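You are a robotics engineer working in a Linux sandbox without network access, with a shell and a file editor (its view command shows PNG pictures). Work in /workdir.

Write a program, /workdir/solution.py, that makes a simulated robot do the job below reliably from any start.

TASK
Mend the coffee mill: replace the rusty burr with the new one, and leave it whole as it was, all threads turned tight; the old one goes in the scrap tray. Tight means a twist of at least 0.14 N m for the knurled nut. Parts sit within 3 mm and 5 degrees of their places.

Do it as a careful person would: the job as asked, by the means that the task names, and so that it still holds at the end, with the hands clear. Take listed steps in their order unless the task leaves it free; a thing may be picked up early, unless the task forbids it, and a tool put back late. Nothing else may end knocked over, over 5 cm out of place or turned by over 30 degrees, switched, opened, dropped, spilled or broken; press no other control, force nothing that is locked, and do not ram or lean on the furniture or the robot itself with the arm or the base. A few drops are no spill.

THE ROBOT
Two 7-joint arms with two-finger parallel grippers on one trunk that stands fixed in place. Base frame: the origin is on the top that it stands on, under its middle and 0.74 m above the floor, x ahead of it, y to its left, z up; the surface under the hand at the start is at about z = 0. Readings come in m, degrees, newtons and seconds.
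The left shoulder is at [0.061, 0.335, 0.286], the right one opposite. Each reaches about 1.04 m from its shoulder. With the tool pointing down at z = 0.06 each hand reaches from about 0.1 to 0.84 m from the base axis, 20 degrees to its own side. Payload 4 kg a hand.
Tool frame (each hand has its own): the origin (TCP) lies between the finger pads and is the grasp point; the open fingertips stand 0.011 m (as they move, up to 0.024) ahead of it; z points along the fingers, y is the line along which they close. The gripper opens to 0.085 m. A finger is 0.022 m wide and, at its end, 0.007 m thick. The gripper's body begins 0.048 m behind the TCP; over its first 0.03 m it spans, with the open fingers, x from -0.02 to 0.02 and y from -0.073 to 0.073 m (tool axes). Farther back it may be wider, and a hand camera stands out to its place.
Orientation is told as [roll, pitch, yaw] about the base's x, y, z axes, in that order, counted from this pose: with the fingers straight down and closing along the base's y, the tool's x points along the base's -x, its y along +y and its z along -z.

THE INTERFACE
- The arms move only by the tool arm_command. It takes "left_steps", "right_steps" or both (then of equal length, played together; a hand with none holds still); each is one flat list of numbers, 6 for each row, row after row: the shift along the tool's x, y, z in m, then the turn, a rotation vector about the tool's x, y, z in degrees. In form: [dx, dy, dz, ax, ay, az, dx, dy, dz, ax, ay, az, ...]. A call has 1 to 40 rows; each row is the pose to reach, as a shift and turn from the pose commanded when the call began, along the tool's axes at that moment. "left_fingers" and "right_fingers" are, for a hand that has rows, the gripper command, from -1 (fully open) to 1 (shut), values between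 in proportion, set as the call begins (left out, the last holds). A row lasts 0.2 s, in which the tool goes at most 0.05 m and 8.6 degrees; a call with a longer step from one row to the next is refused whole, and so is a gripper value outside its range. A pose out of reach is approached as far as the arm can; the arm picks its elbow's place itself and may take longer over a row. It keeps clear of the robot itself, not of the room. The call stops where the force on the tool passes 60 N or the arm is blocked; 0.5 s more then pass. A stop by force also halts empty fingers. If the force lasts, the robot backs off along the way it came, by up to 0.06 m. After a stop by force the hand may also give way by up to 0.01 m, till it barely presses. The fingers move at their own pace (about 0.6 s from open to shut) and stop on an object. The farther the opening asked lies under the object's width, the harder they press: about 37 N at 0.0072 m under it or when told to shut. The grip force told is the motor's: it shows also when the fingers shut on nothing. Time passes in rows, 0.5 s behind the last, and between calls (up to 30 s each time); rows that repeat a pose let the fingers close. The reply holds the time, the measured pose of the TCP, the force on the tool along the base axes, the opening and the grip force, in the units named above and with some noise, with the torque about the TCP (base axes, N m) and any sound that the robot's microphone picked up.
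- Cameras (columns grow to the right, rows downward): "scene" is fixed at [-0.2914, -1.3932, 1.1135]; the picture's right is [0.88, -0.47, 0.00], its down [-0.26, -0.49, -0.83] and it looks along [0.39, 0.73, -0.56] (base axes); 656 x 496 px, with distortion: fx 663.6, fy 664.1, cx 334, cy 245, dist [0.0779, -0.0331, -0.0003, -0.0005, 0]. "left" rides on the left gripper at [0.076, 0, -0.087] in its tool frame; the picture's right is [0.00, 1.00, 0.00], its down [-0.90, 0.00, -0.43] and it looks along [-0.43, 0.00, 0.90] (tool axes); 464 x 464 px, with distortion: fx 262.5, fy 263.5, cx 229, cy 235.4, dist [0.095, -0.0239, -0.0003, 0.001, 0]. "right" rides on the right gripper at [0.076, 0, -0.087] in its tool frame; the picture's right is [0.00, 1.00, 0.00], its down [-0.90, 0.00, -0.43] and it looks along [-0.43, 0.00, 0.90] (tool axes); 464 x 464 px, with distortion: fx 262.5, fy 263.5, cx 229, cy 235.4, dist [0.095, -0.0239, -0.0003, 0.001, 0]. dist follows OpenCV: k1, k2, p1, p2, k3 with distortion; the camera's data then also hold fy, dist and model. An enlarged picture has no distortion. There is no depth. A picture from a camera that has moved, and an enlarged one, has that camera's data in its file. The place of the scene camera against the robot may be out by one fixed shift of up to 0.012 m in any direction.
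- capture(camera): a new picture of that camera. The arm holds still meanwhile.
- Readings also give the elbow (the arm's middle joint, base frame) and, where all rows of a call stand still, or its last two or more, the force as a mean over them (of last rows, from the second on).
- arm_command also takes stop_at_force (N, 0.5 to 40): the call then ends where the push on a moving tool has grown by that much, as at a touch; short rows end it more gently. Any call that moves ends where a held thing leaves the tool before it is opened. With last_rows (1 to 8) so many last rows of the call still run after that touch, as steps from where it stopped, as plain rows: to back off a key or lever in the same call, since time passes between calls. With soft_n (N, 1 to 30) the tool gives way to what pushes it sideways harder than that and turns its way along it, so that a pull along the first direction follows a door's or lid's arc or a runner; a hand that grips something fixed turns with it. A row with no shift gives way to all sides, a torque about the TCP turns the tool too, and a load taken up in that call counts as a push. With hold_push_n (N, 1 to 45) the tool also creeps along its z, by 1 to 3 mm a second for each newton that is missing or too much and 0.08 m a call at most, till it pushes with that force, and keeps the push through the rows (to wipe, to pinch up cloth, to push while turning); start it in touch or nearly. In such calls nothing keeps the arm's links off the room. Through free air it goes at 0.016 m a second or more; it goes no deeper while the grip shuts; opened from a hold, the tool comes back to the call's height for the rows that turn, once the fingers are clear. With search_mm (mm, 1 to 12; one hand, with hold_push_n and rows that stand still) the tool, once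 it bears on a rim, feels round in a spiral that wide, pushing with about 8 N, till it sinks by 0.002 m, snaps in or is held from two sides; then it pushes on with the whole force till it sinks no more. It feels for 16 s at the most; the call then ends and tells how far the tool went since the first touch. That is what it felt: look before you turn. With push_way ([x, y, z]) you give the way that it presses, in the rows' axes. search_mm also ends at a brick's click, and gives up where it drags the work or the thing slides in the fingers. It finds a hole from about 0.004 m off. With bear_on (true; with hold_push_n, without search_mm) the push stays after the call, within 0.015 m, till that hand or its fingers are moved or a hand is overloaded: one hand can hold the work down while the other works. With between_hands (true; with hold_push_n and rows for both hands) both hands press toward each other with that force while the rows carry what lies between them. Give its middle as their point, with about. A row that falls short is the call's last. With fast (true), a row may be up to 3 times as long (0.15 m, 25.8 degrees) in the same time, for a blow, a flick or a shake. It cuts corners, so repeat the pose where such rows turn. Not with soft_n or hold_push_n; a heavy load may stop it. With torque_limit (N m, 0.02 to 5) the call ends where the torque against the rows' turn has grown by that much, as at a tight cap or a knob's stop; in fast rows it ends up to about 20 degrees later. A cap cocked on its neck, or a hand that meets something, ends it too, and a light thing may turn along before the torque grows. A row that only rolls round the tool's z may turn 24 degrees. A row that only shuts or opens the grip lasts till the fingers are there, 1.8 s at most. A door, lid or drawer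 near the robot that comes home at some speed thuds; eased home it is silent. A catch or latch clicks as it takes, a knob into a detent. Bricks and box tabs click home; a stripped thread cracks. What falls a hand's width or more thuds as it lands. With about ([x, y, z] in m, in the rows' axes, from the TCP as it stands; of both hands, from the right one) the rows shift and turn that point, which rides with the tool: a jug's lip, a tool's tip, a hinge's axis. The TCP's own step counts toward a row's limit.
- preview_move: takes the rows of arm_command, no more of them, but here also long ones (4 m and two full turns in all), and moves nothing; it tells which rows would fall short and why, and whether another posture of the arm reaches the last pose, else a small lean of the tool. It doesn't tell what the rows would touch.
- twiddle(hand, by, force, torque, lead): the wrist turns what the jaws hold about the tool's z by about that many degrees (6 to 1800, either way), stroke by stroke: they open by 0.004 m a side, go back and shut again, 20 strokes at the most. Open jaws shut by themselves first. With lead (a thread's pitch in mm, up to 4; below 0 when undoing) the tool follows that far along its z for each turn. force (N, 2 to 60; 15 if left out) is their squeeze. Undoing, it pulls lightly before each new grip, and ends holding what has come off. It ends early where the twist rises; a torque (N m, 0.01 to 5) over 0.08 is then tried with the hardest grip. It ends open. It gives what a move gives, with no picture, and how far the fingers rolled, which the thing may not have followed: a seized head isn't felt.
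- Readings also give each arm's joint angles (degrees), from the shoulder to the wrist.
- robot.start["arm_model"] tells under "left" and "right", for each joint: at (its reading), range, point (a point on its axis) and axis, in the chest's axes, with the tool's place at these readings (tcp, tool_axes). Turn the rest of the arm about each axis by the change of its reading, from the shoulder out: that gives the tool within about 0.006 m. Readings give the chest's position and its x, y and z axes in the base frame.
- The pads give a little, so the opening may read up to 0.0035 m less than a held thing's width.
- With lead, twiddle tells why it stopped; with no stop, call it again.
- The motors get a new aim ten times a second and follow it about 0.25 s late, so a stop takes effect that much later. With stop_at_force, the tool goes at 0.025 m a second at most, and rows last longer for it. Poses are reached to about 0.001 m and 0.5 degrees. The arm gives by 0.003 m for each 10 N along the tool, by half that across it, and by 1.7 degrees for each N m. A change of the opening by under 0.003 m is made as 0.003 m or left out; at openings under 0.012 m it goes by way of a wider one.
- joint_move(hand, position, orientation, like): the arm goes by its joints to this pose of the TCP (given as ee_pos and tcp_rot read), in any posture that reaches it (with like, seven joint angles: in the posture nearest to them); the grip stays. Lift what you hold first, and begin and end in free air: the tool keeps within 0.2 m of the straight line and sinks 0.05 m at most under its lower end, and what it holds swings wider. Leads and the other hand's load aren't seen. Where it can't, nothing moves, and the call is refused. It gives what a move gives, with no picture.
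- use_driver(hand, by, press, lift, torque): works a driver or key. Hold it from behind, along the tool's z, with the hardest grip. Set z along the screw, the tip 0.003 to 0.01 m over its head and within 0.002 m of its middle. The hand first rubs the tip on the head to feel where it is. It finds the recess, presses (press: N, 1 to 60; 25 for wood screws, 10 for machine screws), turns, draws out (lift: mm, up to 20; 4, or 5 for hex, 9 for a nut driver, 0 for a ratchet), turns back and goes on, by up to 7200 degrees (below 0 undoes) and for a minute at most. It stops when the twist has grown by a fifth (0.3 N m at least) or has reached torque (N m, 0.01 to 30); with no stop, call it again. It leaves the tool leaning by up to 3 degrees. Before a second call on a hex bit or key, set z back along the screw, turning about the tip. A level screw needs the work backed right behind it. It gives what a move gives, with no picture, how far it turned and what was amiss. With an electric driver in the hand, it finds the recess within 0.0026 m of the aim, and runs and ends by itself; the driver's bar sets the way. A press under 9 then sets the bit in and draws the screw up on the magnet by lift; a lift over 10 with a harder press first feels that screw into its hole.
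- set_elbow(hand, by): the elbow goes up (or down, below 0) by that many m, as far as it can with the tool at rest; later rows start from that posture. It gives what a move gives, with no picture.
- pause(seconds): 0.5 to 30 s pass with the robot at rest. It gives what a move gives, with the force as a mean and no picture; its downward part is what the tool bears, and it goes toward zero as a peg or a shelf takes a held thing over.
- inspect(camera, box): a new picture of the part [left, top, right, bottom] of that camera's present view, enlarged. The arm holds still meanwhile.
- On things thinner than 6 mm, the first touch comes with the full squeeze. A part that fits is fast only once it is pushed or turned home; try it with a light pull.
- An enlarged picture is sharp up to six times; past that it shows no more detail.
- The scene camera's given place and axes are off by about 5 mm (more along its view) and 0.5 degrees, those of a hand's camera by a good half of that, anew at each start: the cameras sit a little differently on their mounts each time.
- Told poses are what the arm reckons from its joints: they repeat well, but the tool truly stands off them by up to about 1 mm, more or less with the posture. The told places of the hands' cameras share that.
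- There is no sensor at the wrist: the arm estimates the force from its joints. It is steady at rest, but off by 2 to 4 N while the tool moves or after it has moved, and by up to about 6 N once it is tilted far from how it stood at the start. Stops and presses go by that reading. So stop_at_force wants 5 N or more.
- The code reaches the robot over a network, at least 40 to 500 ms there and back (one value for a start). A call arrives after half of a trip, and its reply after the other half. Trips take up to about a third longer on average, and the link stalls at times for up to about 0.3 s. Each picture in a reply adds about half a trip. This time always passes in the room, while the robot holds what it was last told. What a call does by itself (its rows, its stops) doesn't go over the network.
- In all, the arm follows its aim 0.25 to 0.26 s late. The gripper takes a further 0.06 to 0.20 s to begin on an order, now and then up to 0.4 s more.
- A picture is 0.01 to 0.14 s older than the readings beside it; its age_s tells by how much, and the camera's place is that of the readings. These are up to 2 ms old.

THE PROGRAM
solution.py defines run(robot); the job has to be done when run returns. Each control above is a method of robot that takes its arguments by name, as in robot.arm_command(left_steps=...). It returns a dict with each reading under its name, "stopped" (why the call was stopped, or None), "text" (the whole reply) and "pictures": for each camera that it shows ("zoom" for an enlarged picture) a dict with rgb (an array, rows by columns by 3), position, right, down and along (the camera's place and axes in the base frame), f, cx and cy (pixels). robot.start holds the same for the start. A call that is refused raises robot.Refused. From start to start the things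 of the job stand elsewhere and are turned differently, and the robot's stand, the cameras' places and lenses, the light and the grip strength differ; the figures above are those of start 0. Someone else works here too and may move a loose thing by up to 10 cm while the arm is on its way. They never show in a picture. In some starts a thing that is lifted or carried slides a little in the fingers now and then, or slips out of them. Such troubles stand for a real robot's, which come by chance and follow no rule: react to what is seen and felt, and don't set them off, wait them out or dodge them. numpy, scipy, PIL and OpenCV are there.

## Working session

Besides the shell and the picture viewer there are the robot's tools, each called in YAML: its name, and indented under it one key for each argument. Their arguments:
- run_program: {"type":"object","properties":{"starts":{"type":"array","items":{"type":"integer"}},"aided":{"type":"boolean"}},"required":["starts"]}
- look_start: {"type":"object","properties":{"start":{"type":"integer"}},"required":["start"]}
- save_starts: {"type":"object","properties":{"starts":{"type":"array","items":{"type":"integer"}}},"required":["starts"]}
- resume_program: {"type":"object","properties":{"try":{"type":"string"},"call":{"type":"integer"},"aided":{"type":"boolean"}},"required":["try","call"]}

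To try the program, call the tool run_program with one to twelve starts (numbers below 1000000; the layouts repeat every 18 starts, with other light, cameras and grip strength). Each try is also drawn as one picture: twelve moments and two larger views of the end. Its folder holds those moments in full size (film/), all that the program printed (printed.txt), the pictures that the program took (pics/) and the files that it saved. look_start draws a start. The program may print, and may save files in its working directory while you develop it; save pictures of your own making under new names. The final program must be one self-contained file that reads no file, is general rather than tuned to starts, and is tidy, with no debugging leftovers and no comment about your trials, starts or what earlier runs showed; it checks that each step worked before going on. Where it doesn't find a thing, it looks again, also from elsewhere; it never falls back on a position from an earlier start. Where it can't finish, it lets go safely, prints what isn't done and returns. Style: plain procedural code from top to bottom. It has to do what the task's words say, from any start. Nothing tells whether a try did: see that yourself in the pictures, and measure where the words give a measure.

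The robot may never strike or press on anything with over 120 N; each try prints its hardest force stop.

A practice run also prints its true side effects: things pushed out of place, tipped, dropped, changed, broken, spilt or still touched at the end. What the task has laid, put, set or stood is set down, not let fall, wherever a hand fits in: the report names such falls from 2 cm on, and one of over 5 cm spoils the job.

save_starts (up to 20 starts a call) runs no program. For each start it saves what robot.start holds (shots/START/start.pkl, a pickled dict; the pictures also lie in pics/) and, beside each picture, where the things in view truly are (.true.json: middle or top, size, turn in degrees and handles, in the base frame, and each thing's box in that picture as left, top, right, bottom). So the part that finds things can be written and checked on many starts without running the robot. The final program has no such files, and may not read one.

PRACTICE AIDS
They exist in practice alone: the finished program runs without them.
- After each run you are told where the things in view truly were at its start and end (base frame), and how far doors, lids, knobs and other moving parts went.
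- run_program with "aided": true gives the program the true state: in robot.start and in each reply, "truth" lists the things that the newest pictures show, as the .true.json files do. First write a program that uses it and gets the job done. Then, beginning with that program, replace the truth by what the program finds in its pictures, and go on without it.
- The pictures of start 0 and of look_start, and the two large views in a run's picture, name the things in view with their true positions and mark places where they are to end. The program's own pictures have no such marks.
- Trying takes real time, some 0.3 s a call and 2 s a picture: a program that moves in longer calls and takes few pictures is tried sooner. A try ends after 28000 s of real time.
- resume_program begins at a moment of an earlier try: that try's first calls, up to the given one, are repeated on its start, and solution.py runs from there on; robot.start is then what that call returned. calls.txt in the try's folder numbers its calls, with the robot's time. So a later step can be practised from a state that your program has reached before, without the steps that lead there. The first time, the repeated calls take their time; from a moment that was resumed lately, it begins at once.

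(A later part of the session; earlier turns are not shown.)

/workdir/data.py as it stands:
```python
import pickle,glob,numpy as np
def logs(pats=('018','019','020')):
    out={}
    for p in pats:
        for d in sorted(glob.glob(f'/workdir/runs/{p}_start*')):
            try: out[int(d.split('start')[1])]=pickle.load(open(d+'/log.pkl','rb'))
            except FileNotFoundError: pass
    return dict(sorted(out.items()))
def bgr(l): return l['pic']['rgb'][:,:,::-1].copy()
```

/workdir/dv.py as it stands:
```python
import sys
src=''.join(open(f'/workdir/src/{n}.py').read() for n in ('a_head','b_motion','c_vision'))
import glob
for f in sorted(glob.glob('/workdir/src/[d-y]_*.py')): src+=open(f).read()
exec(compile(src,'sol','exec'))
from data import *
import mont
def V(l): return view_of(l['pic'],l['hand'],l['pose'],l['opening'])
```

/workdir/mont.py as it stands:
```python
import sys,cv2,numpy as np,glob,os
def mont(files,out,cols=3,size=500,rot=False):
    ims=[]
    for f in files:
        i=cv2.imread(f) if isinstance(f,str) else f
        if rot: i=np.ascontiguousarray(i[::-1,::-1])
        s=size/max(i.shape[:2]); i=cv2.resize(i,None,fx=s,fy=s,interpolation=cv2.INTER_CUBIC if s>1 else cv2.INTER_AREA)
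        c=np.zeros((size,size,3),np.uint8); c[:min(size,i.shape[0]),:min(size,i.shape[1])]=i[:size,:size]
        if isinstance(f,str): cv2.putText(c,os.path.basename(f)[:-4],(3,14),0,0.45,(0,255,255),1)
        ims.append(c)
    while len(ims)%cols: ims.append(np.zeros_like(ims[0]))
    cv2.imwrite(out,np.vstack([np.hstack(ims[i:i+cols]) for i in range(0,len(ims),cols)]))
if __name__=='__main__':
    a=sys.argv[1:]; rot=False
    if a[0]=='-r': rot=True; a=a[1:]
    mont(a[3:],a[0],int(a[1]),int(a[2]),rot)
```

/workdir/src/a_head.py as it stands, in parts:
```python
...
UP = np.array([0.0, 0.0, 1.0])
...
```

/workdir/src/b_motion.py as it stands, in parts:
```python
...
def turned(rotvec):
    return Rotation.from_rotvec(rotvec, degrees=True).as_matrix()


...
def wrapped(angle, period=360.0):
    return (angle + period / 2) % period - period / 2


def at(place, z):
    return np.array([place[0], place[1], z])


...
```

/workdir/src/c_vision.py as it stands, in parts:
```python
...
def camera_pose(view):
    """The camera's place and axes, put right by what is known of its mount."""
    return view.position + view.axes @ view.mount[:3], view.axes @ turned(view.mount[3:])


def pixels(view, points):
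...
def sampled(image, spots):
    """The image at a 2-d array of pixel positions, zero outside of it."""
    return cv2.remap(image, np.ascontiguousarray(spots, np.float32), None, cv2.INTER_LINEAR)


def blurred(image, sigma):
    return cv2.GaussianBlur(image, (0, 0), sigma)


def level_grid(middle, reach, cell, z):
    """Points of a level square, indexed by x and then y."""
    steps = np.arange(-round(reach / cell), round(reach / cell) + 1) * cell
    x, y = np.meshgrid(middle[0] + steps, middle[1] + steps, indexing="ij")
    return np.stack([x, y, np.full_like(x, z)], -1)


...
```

View /workdir/my/height.png

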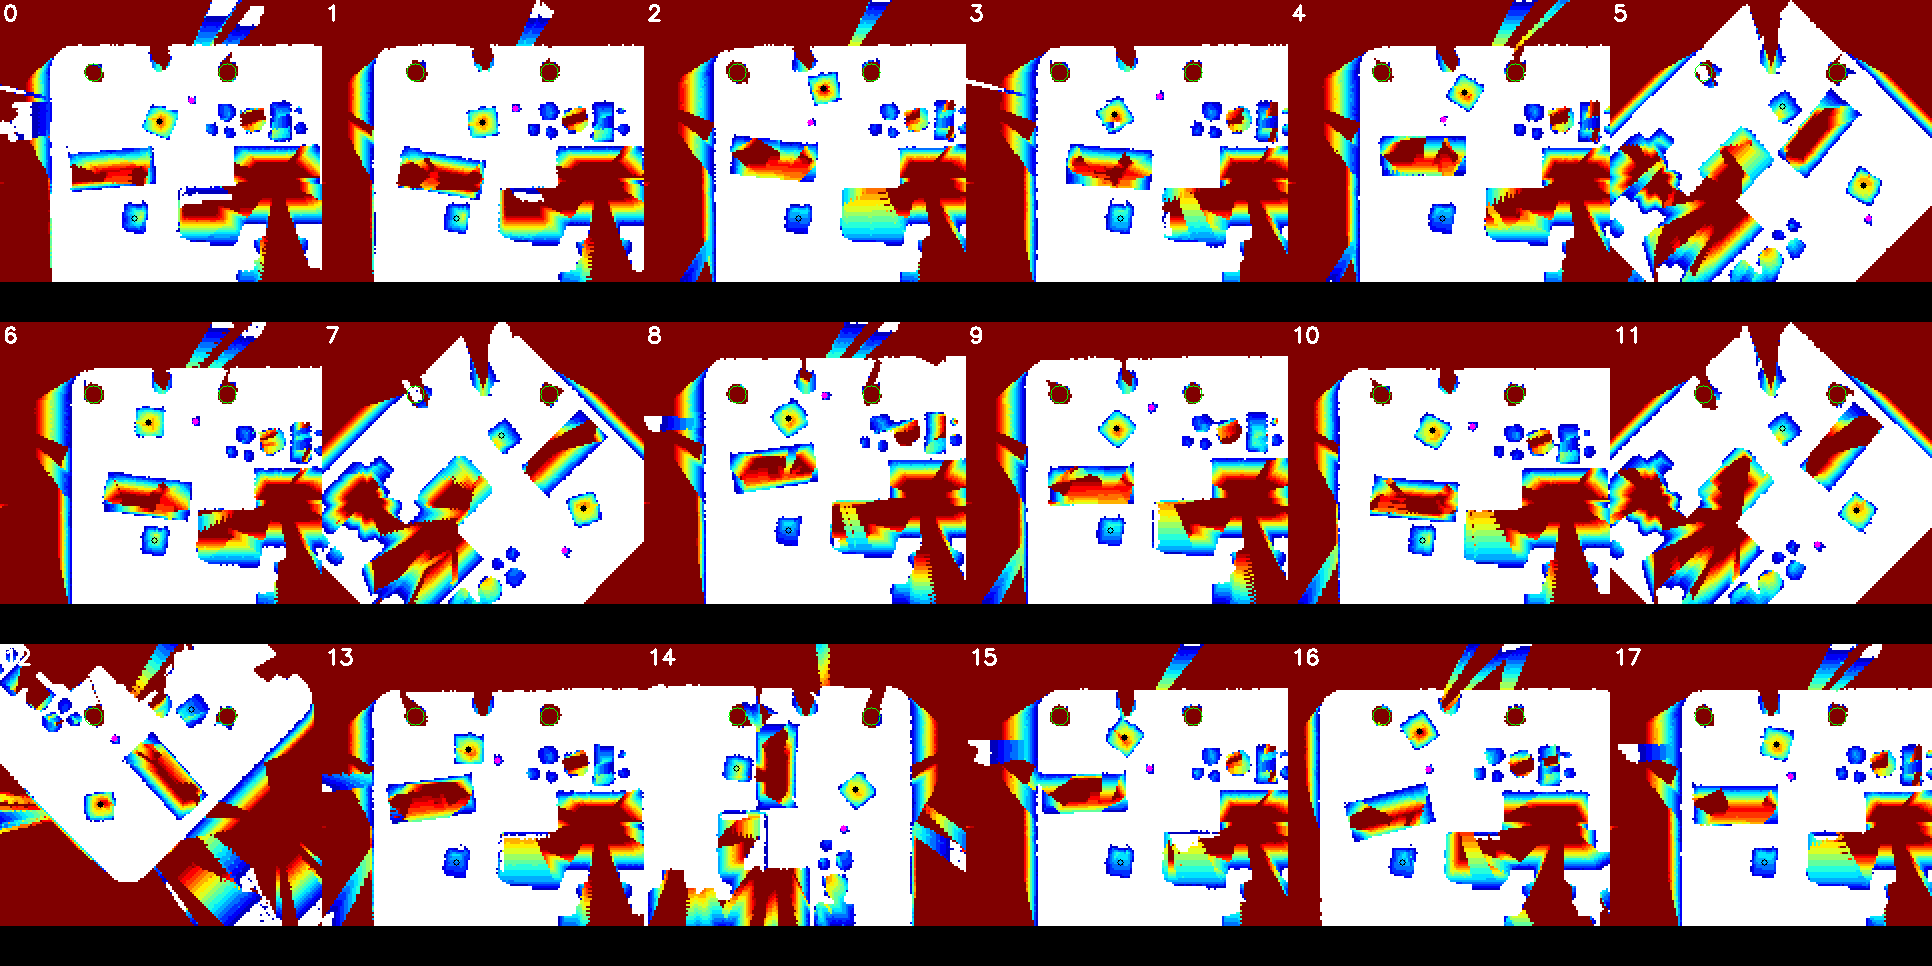

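```bash
cd /workdir; cat >> dv.py <<'EOF'
def rect(v,c,yaw,z,reach,cell):
    G=level_grid((0,0),reach,cell,z)@turned(yaw*UP).T+at(c,0)
    return sampled(v.rgb,pixels(v,G)).transpose(1,0,2)[::-1]
def grid(im,reach,cell,step,label=''):
    im=np.ascontiguousarray(np.clip(im[:,:,::-1],0,255).astype(np.uint8)); n=im.shape[0]//2
    for k in range(-int(reach/step),int(reach/step)+1):
        for j in range(-int(reach/step),int(reach/step)+1):
            cv2.circle(im,(int(round(n+k*step/cell)),int(round(n+j*step/cell))),2 if k==0 or j==0 else 1,(255,255,0),-1)
    cv2.putText(im,label,(3,16),0,0.55,(0,255,255),1); return im
EOF
python3 - <<'EOF'
from dv import *
L=logs(); ims=[]
def avg(tag,name,z,reach,cell):
    acc=[]
    for s in L:
        T=L[s]['T'][name]; c=T.get('centre',T.get('top'))
        for l in L[s]['log']:
            if l['tag']==tag: acc.append(rect(V(l),c,T['yaw'],z,reach,cell))
    acc=np.array(acc); w=(acc.sum(-1,keepdims=True)>0); return (acc*w).sum(0)/np.maximum(w.sum(0),1)
ims.append(grid(avg('mill','coffee mill',0.113,0.08,0.00025)*1.5,0.08,0.00025,0.01,'plate .113'))
ims.append(grid(avg('mill','coffee mill',0.174,0.08,0.00025)*1.5,0.08,0.00025,0.01,'rim .174'))
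ims.append(grid(avg('mill','coffee mill',0.195,0.12,0.000375)*1.5,0.12,0.000375,0.01,'crank .195'))
ims.append(grid(avg('tray','handmill scrap',0.028,0.08,0.00025),0.08,0.00025,0.01,'tray .028'))
l=[l for l in L[5]['log'] if l['tag']=='burrnz'][0]; T=L[5]['T']['new burr']
ims.append(grid(rect(V(l),T['centre'],T['yaw'],0.082,0.02,0.0000625),0.02,0.0000625,0.002,'burr .082'))
ims.append(grid(rect(V(l),T['centre'],T['yaw'],0.004,0.04,0.000125),0.04,0.000125,0.005,'burr .004'))
mont.mont(ims,'my/rect.png',3,641)
EOF
```

```text
(no output)
```

View /workdir/my/rect.png

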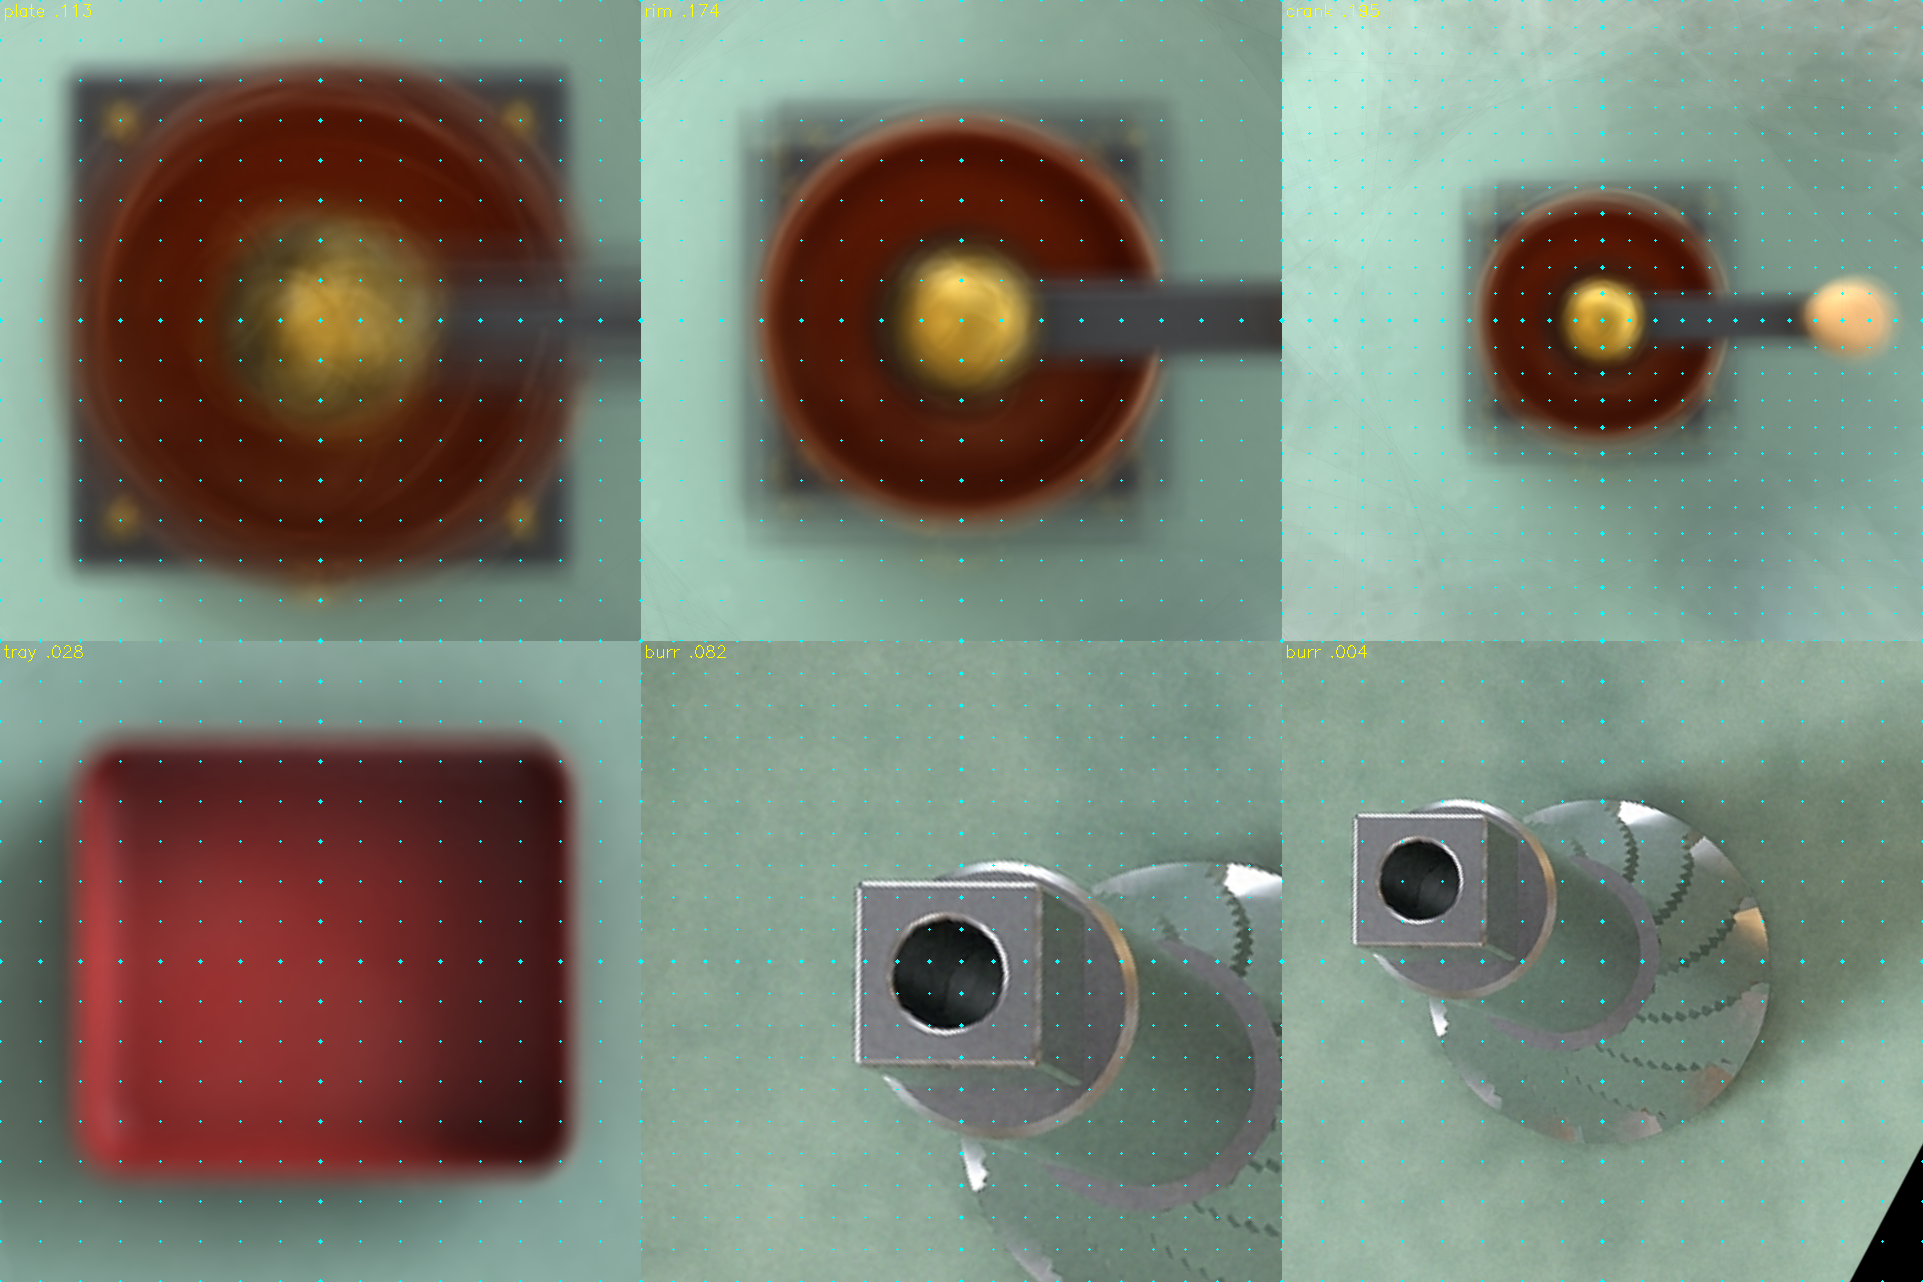

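```bash
cd /workdir; cat >> src/c_vision.py <<'EOF'

# ---------------------------------------------------------------- finding a shape by its edges
# A shape is an array of edge points, each with its direction: x, y, z, dx, dy, dz.

def ring(radius, z, x=0.0, y=0.0, count=40):
    angles = np.arange(count) * 2 * np.pi / count
    cos, sin, zero = np.cos(angles), np.sin(angles), np.zeros(count)
    return np.c_[x + radius * cos, y + radius * sin, z + zero, -sin, cos, zero]


def line(start, end, count=10):
    start, way = np.array(start, float), np.subtract(end, start)
    shares = (np.arange(count)[:, None] + 0.5) / count
    return np.c_[start + shares * way, np.tile(way / np.linalg.norm(way), (count, 1))]


def oblong(half_x, half_y, z, corner=0.0, count=10):
    sides = [line((corner - half_x, sign * half_y, z), (half_x - corner, sign * half_y, z), count) for sign in (-1, 1)]
    sides += [line((sign * half_x, corner - half_y, z), (sign * half_x, half_y - corner, z), count) for sign in (-1, 1)]
    return np.vstack(sides)


def upright(place, yaw):
    return np.array(place, float), turned(yaw * UP)


def yaw_of(thing):
    return np.degrees(np.arctan2(thing[1][1, 0], thing[1][0, 0]))


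def tilt_of(thing):
    return np.degrees(np.arccos(np.clip(thing[1][2, 2], -1, 1)))


def match_maps(view, shape, middle, reach, cell, yaws):
    """How well an upright shape's level edges match the picture, for each yaw, x and y."""
    margin = int(np.linalg.norm(shape[:, :2], axis=1).max() / cell) + 2
    size = 2 * round(reach / cell) + 1
    depth = np.linalg.norm(view.position - middle)
    image = blurred(view.rgb, max(0.3, 0.4 * cell * view.focal[0] / depth))
    inside = cv2.erode(np.ones(image.shape[:2], np.float32), np.ones((9, 9)), borderValue=0)
    maps = np.zeros((len(yaws), size, size), np.float32)
    for z in np.unique(shape[:, 2]):
        spots = pixels(view, level_grid(middle, (size // 2 + margin) * cell, cell, middle[2] + z))
        slope_x, slope_y = np.gradient(sampled(image, spots), axis=(0, 1))
        flow = ((slope_x + 1j * slope_y) ** 2).sum(-1) * (sampled(inside, spots) > 0.99)
        flow /= np.abs(flow) + 60
        real, imaginary = blurred(flow.real.copy(), 0.7), blurred(flow.imag.copy(), 0.7)
        level = shape[shape[:, 2] == z]
        for index, yaw in enumerate(yaws):
            turn = np.exp(1j * np.radians(yaw))
            offsets, ways = (level[:, 0] + 1j * level[:, 1]) * turn / cell, ((level[:, 3] + 1j * level[:, 4]) * turn) ** 2
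            for offset, way in zip(offsets, ways.astype(np.complex64)):
                x, y = margin + round(offset.real), margin + round(offset.imag)
                maps[index] -= way.real * real[x:x + size, y:y + size] + way.imag * imaginary[x:x + size, y:y + size]
    return maps / len(shape)


def best_matches(maps, middle, cell, yaws, count):
    """The highest separate peaks of match maps, as upright poses."""
    best = maps.max(0)
    peaks = np.argwhere(best == ndimage.maximum_filter(best, 9))
    peaks = peaks[np.argsort(-best[tuple(peaks.T)])[:count]]
    return [upright(middle + np.r_[peak - len(best) // 2, 0] * cell, yaws[maps[:, peak[0], peak[1]].argmax()])
            for peak in peaks]


def edge_offsets(view, shape, thing, window):
    """For each point of a placed shape: where it is, the way across its edge, how far off the picture's edge
    lies that way, and how distinct that edge is (0 to 1)."""
    points, ways = thing[0] + shape[:, :3] @ thing[1].T, shape[:, 3:] @ thing[1].T
    sights = points - camera_pose(view)[0]
    across = np.cross(sights, ways)
    across /= np.linalg.norm(across, axis=1, keepdims=True)
    pixel = np.median(sights @ view.axes[:, 2]) / view.focal[0]
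    step = max(window / 12, pixel / 2)
    steps = np.arange(-int(window / step) - 2, int(window / step) + 3) * step
    probes = points[:, None] + steps[:, None] * across[:, None]
    image = blurred(view.rgb, max(0.7, 0.8 * step / pixel))
    spots = [pixels(view, probes + slide * pixel * ways[:, None]) for slide in (-2, 0, 2)]
    slopes = np.linalg.norm(np.gradient(np.mean([sampled(image, spot) for spot in spots], 0), axis=1), axis=-1)
    slopes *= max(1, pixel / step)
    is_peak = (slopes[:, 1:-1] >= slopes[:, :-2]) & (slopes[:, 1:-1] > slopes[:, 2:])
    rating = np.sqrt(slopes[:, 1:-1]) * is_peak * np.exp(-0.7 * (steps[1:-1] / window) ** 2)
    peak = rating.argmax(1) + 1
    before, top, after = (slopes[np.arange(len(peak)), peak + shift] for shift in (-1, 0, 1))
    offsets = steps[peak] + step * np.clip((after - before) / (2 * np.maximum(2 * top - before - after, 1e-6)), -1, 1)
    seen = ((spots[1] > 3) & (spots[1] < np.array(view.rgb.shape[1::-1]) - 4)).all((1, 2)) & is_peak.any(1)
    return points, across, offsets, np.clip((top - 2) / 6, 0, 1) * seen


def fitted(views, shape, thing, slack, windows, mount_slack=None):
    """Move a shape onto the pictures' edges. slack tells how far it may be off (3 shifts in m, 3 turns in
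    degrees); with mount_slack the camera's mount is fitted as well. Returns the pose and the share of edges found."""
    free_mount = mount_slack is not None
    stiffness = 0.001 / np.r_[slack, mount_slack if free_mount else np.ones(6)]
    change, start, mount = np.zeros(12), thing, views[0].mount
    for window in np.repeat(windows, 2):
        rows, offsets, weights = [], [], []
        for view in views:
            points, across, offset, weight = edge_offsets(view, shape, thing, window)
            place, axes = camera_pose(view)
            camera = -np.c_[across @ axes, np.radians(np.cross(points - place, across)) @ axes] * free_mount
            rows.append(np.c_[across, np.radians(np.cross(points - thing[0], across)), camera])
            offsets.append(offset)
            weights.append(weight)
        rows, offsets, weights = np.vstack(rows), np.concatenate(offsets), np.concatenate(weights)
        step = np.zeros(12)
        for scale in (1.0, 0.6, 0.4, 0.3):
            trust = weights / (1 + ((offsets - rows @ step) / (scale * window)) ** 2) ** 2
            step = np.linalg.solve(rows.T * trust @ rows + np.diag(stiffness ** 2),
                                   rows.T * trust @ offsets - stiffness ** 2 * change)
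        change += step
        thing = start[0] + change[:3], turned(change[3:6]) @ start[1]
        if free_mount:
            for view in views:
                view.mount = mount + change[6:]
    return thing, np.mean(weights * (np.abs(offsets - rows @ step) < 0.4 * windows[-1]))

EOF
cat >> dv.py <<'EOF'
def draw(v,shape,thing,window=None,scale=1,label=''):
    im=cv2.resize(np.clip(v.rgb[:,:,::-1],0,255).astype(np.uint8),None,fx=scale,fy=scale,interpolation=cv2.INTER_CUBIC)
    P=thing[0]+shape[:,:3]@thing[1].T; good=np.ones(len(P),bool)
    if window:
        _,_,o,w=edge_offsets(v,shape,thing,window); good=(w>0.5)&(abs(o)<0.4*window)
    for (u,w),g in zip((pixels(v,P)+0.5)*scale-0.5,good): cv2.circle(im,(int(u*16),int(w*16)),20,(0,255,0) if g else (255,0,255),-1,cv2.LINE_AA,4)
    cv2.putText(im,label,(3,16),0,0.55,(0,255,255),1); return im
EOF
cat > t1.py <<'EOF'
from dv import *
import time
L=logs(); ims=[]
MILL=np.vstack([oblong(0.063,0.063,0.112,0.004,16)]+[ring(0.003,0.1145,x,y,8) for x in (-0.05,0.05) for y in (-0.05,0.05)]+[ring(0.050,0.174,count=72),ring(0.0137,0.206,count=30)])
for s in L:
    T=L[s]['T']['coffee mill']; t=time.time()
    vs=[V(l) for l in L[s]['log'] if l['tag'] in('mill','millz')]
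    th=upright(at(T['centre'],0),T['yaw'])
    th,q=fitted(vs,MILL,th,[0.02,0.02,0.001,0.05,0.05,10],[0.006,0.003,0.0015,0.001],[0.003,0.003,0.003,0.4,0.4,0.4])
    sing=[fitted([v],MILL,th,[0.02,0.02,1e-5,0.01,0.01,10],[0.0015,0.001])[0] for v in vs]
    print(s,np.round((th[0]-at(T['centre'],0))*1000,1),round(wrapped(yaw_of(th)-T['yaw']),1),'q',round(q,2),'mount',np.round(vs[0].mount*[1e3,1e3,1e3,1,1,1],2),'single',[tuple(np.round((x[0]-th[0])[:2]*1e3,1).tolist()) for x in sing[1::2]],round(time.time()-t,1))
    if s in (0,5,11): ims+=[draw(v,MILL,th,0.001,1.4) for v in vs[:2]]
mont.mont(ims,'my/fit.png',3,650)
EOF
python3 t1.py
```

```text
0 [0.7 0.3 0.9] 0.8 q 0.47 mount [-0.73 -1.34  8.14 -0.24  0.05  0.03] single [(0.1, -0.3), (-0.2, -0.1), (-0.0, -0.2)] 0.2
1 [-1.8  0.2 -0. ] -0.4 q 0.5 mount [2.3  1.17 0.52 0.04 0.07 0.02] single [(-0.1, -0.2), (-0.1, -0.1), (0.4, -0.0)] 0.2
2 [-1.   0.2 -0.5] 0.7 q 0.45 mount [-1.02  0.95 -4.19 -0.32  0.16  0.09] single [(0.2, -0.3), (0.1, 0.1), (0.5, 0.0)] 0.2
3 [ 1.2 -0.2 -0.1] -0.3 q 0.45 mount [-2.38  1.5   0.12  0.43 -0.09 -0.02] single [(0.1, -0.4), (-0.1, -0.3), (0.0, 0.1)] 0.2
4 [-0.4  0.8 -0.4] 0.2 q 0.49 mount [ 1.6   1.66 -3.55  0.47 -0.61 -0.3 ] single [(0.0, 0.0), (-0.1, -0.1), (0.3, 0.0)] 0.2
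5 [-0.6 -1.9 -0.2] -0.2 q 0.48 mount [-0.57 -0.44 -2.27 -0.23  0.08  0.06] single [(-0.2, -0.1), (-0.2, -0.1), (0.1, -0.0)] 0.2
6 [-0.5  1.4 -0. ] 0.3 q 0.44 mount [-0.37  3.83  1.49  0.01  0.06  0.04] single [(-0.1, -0.2), (-0.1, -0.3), (0.4, -0.0)] 0.2
7 [ 0.1 -0.2  0.3] 0.5 q 0.55 mount [-0.58 -0.24  3.18  0.21  0.22  0.11] single [(-0.1, -0.1), (-0.2, -0.0), (0.1, 0.0)] 0.2
8 [-0.4 -0.3  0.2] -0.3 q 0.5 mount [ 2.28  1.91  2.94 -0.45 -0.35 -0.19] single [(-0.2, -0.2), (-0.1, -0.0), (0.3, -0.1)] 0.2
9 [ 0.6 -1.  -0.5] 0.1 q 0.51 mount [ 1.28  3.22 -3.75  0.03 -0.13 -0.08] single [(-0.1, -0.2), (0.0, -0.1), (0.1, 0.2)] 0.2
10 [ 1.3 -1.2 -0.4] 0.1 q 0.5 mount [-0.25  2.8  -2.85  0.55 -0.26 -0.12] single [(-0.0, -0.3), (0.0, -0.1), (0.1, 0.0)] 0.2
11 [1.3 0.  0.3] -0.2 q 0.46 mount [-1.57  1.53  3.81 -0.02  0.14  0.09] single [(-0.1, -0.1), (-0.4, 0.1), (-0.0, -0.1)] 0.2
12 [ 0.3 -1.5  0.2] -0.6 q 0.51 mount [-1.01 -4.86 -1.83 -0.11 -0.13  0.26] single [(-0.2, 0.2), (0.1, -0.1), (0.0, -0.2)] 0.2
13 [-0.4  0.2 -0.7] 0.0 q 0.48 mount [-0.73  3.35 -5.01 -0.03  0.08  0.05] single [(0.2, -0.3), (-0.3, -0.2), (0.4, -0.1)] 0.2
14 [ 0.1  0.3 -0.4] -0.1 q 0.52 mount [ 3.01  2.7  -2.39  0.24 -0.06 -0.06] single [(-0.1, -0.1), (-0.0, 0.1), (0.0, -0.1)] 0.2
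15 [-0.8 -0.9  0.1] 0.4 q 0.48 mount [ 0.04  0.51  1.41  0.38 -0.41 -0.2 ] single [(0.2, -0.1), (-0.4, 0.1), (0.2, -0.2)] 0.2
16 [-0.1 -0.6  0.2] 0.6 q 0.47 mount [ 3.9   0.36  2.36  0.13 -0.22 -0.19] single [(0.5, -0.1), (-0.1, 0.1), (0.0, -0.2)] 0.2
17 [-0.6 -0.4 -0. ] 0.9 q 0.46 mount [-1.04 -0.22 -0.26 -0.42  0.01  0.01] single [(-0.4, 0.1), (0.0, -0.1), (-0.1, 0.1)] 0.2
```

View /workdir/my/fit.png

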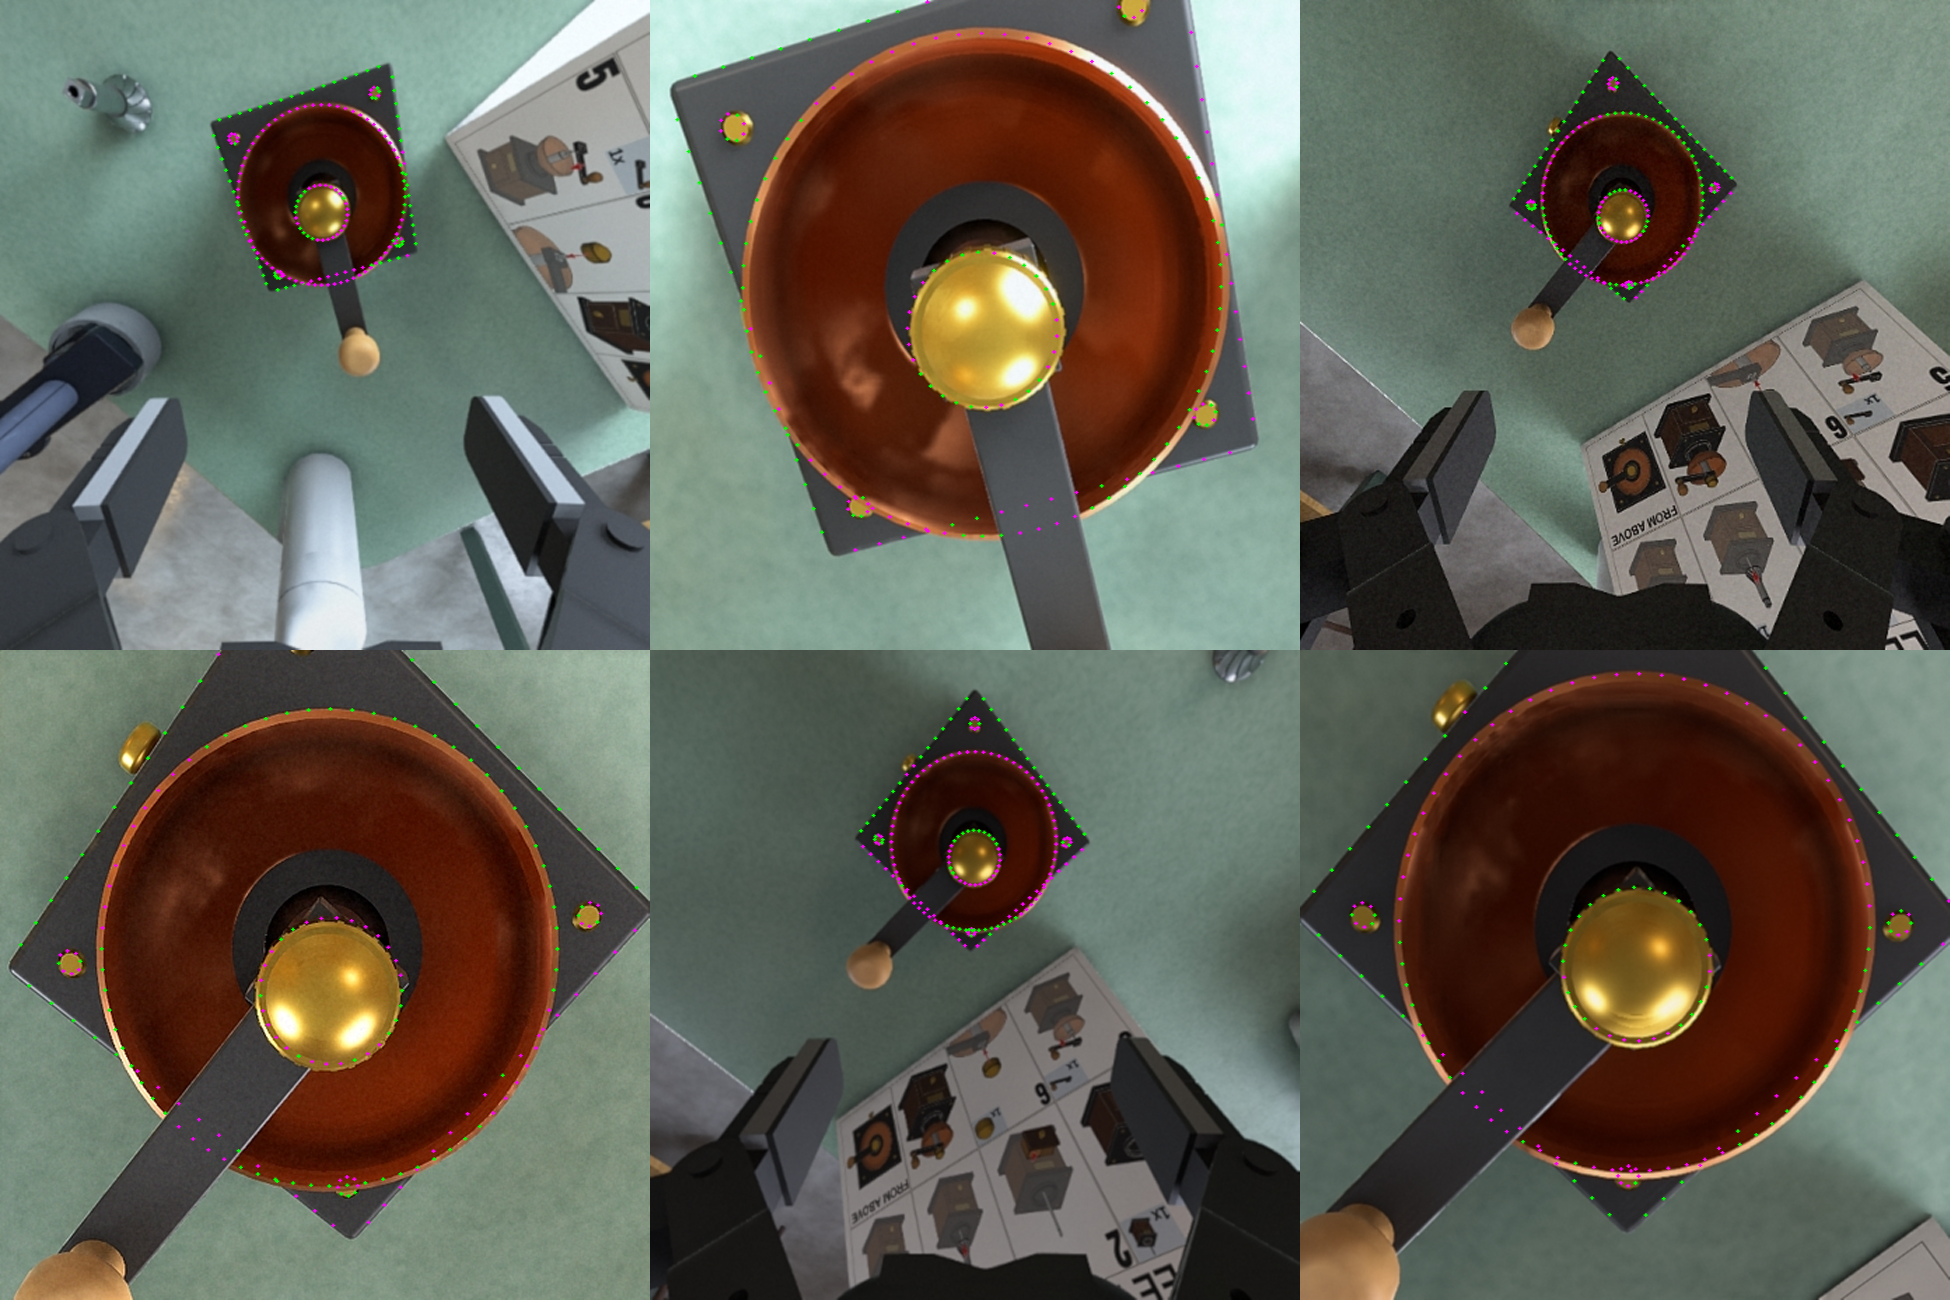

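```bash
cd /workdir; cat >> dv.py <<'EOF'
def bundle(groups,make,dims,sig,slack,mount_slack,windows,pix=False,verbose=True):
    """groups: list of [views, thing]; make(dims)->shape. Joint LS of shared dims."""
    names=list(dims); d=np.array([dims[n] for n in names],float); d0=d.copy(); sg=np.array([sig.get(n,0.002) for n in names]); nd=len(d)
    duv=np.zeros(2)
    for w in windows:
        sh=make(dict(zip(names,d))); D=[]
        for k in range(nd):
            e=d.copy(); e[k]+=1e-5; D.append((make(dict(zip(names,e)))[:,:3]-sh[:,:3])/1e-5)
        D=np.array(D); A=np.diag(np.r_[(0.001/sg)**2,1e-12,1e-12]); b=np.r_[-(0.001/sg)**2*(d-d0),0,0]; Q=[]
        for g in groups:
            vs,th=g[:2]
            th,q=fitted(vs,sh,th,slack,[w*2,w],mount_slack); g[1]=th; Q.append(q)
            J=[];O=[];W=[]
            for v in vs:
                P,m,o,wt=edge_offsets(v,sh,th,w); C,ax=camera_pose(v)
                px=(((P-C)@ax[:,2])/v.focal[0])[:,None]*(m@ax[:,:2])*(v.bend[0]!=0)*pix
                J.append(np.c_[np.einsum('knj,nj->nk',D@th[1].T,m),px,m,np.radians(np.cross(P-th[0],m)),-np.c_[m@ax,np.radians(np.cross(P-C,m))@ax]*(mount_slack is not None)]); O.append(o); W.append(wt/(1+(o/(0.4*w))**2)**2)
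            J=np.vstack(J);O=np.concatenate(O);W=np.concatenate(W)
            H=J.T*W@J; r=J.T*W@O; n=nd+2
            H[n:,n:]+=np.diag((0.001/np.r_[slack,mount_slack if mount_slack is not None else np.ones(6)])**2)
            K=H[:n,n:]@np.linalg.inv(H[n:,n:]); A+=H[:n,:n]-K@H[n:,:n]; b+=r[:n]-K@r[n:]
        x=np.linalg.solve(A,b); d+=x[:nd]; duv+=x[nd:]
        for g in groups:
            for v in g[0]:
                if v.bend[0]!=0: v.middle=v.middle+x[nd:]
        if verbose: print(w,'q',round(np.mean(Q),3),'duv',np.round(duv,2),{n:round(x*1000,2) for n,x in zip(names,d.tolist())})
    return dict(zip(names,d))
EOF
cat > t1.py <<'EOF'
from dv import *
L=logs(); ims=[]
def make(d):
    return np.vstack([oblong(d['p'],d['p'],d['pz'],0.004,16)]+[ring(d['sr'],d['sz'],x*d['s'],y*d['s'],8) for x in (-1,1) for y in (-1,1)]+[ring(d['ro'],d['roz'],count=72),ring(d['ri'],d['riz'],count=36),ring(d['n'],d['nz'],count=30),ring(d['t'],d['tz'],count=30)])
dims=dict(p=0.063,pz=0.112,sr=0.0032,sz=0.114,s=0.05,ro=0.0507,roz=0.174,ri=0.0485,riz=0.174,n=0.0137,nz=0.206,t=0.0245,tz=0.137)
G=[]
for s in L:
    T=L[s]['T']['coffee mill']
    G.append([[V(l) for l in L[s]['log'] if l['tag'] in('mill','millz')],upright(at(T['centre'],0),T['yaw'])])
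    G[-1][1]=fitted(G[-1][0],make(dims),G[-1][1],[0.02,0.02,0.001,0.05,0.05,10],[0.006,0.003],[0.003,0.003,0.003,0.4,0.4,0.4])[0]
d=bundle(G,make,dims,dict(pz=0.0002,roz=0.0005),[0.02,0.02,1e-5,0.01,0.01,10],[0.003,0.003,0.003,0.4,0.4,0.4],[0.0015,0.0015,0.001,0.001,0.001],True)
M=np.array([g[0][0].mount for g in G])*[1e3,1e3,1e3,1,1,1]; print(M.mean(0).round(2),M.std(0).round(2))
E=np.array([(g[1][0]-at(L[s]['T']['coffee mill']['centre'],0))*1e3 for s,g in zip(L,G)]); print(E.mean(0).round(2),E.std(0).round(2))
for g in G[0],G[5],G[11]: ims+=[draw(v,make(d),g[1],0.001,1.4) for v in g[0][1:2]]
mont.mont(ims,'my/fit.png',3,650)
EOF
python3 t1.py
```

```text
0.0015 q 0.662 duv [-0.15 -0.13] {'p': 63.03, 'pz': 111.95, 'sr': 2.99, 'sz': 114.81, 's': 49.73, 'ro': 50.74, 'roz': 174.06, 'ri': 48.72, 'riz': 174.21, 'n': 13.99, 'nz': 207.07, 't': 23.89, 'tz': 140.36}
0.0015 q 0.774 duv [-0.21 -0.19] {'p': 63.08, 'pz': 111.93, 'sr': 2.89, 'sz': 115.49, 's': 49.59, 'ro': 50.81, 'roz': 174.02, 'ri': 48.77, 'riz': 174.85, 'n': 14.08, 'nz': 207.18, 't': 23.68, 'tz': 141.41}
0.001 q 0.724 duv [-0.23 -0.21] {'p': 63.12, 'pz': 111.94, 'sr': 2.87, 'sz': 115.64, 's': 49.58, 'ro': 50.86, 'roz': 173.92, 'ri': 48.82, 'riz': 175.13, 'n': 14.1, 'nz': 207.09, 't': 23.67, 'tz': 141.11}
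0.001 q 0.729 duv [-0.24 -0.22] {'p': 63.15, 'pz': 111.95, 'sr': 2.87, 'sz': 115.71, 's': 49.59, 'ro': 50.9, 'roz': 173.88, 'ri': 48.84, 'riz': 175.42, 'n': 14.12, 'nz': 207.04, 't': 23.68, 'tz': 140.79}
0.001 q 0.729 duv [-0.25 -0.23] {'p': 63.18, 'pz': 111.95, 'sr': 2.86, 'sz': 115.73, 's': 49.61, 'ro': 50.94, 'roz': 173.85, 'ri': 48.86, 'riz': 175.64, 'n': 14.14, 'nz': 207.02, 't': 23.69, 'tz': 140.52}
[-0.47  0.55 -0.18 -0.03  0.03 -0.02] [1.43 1.82 3.97 0.24 0.18 0.25]
[-0.05 -0.39  0.11] [0.69 0.65 0.41]
```

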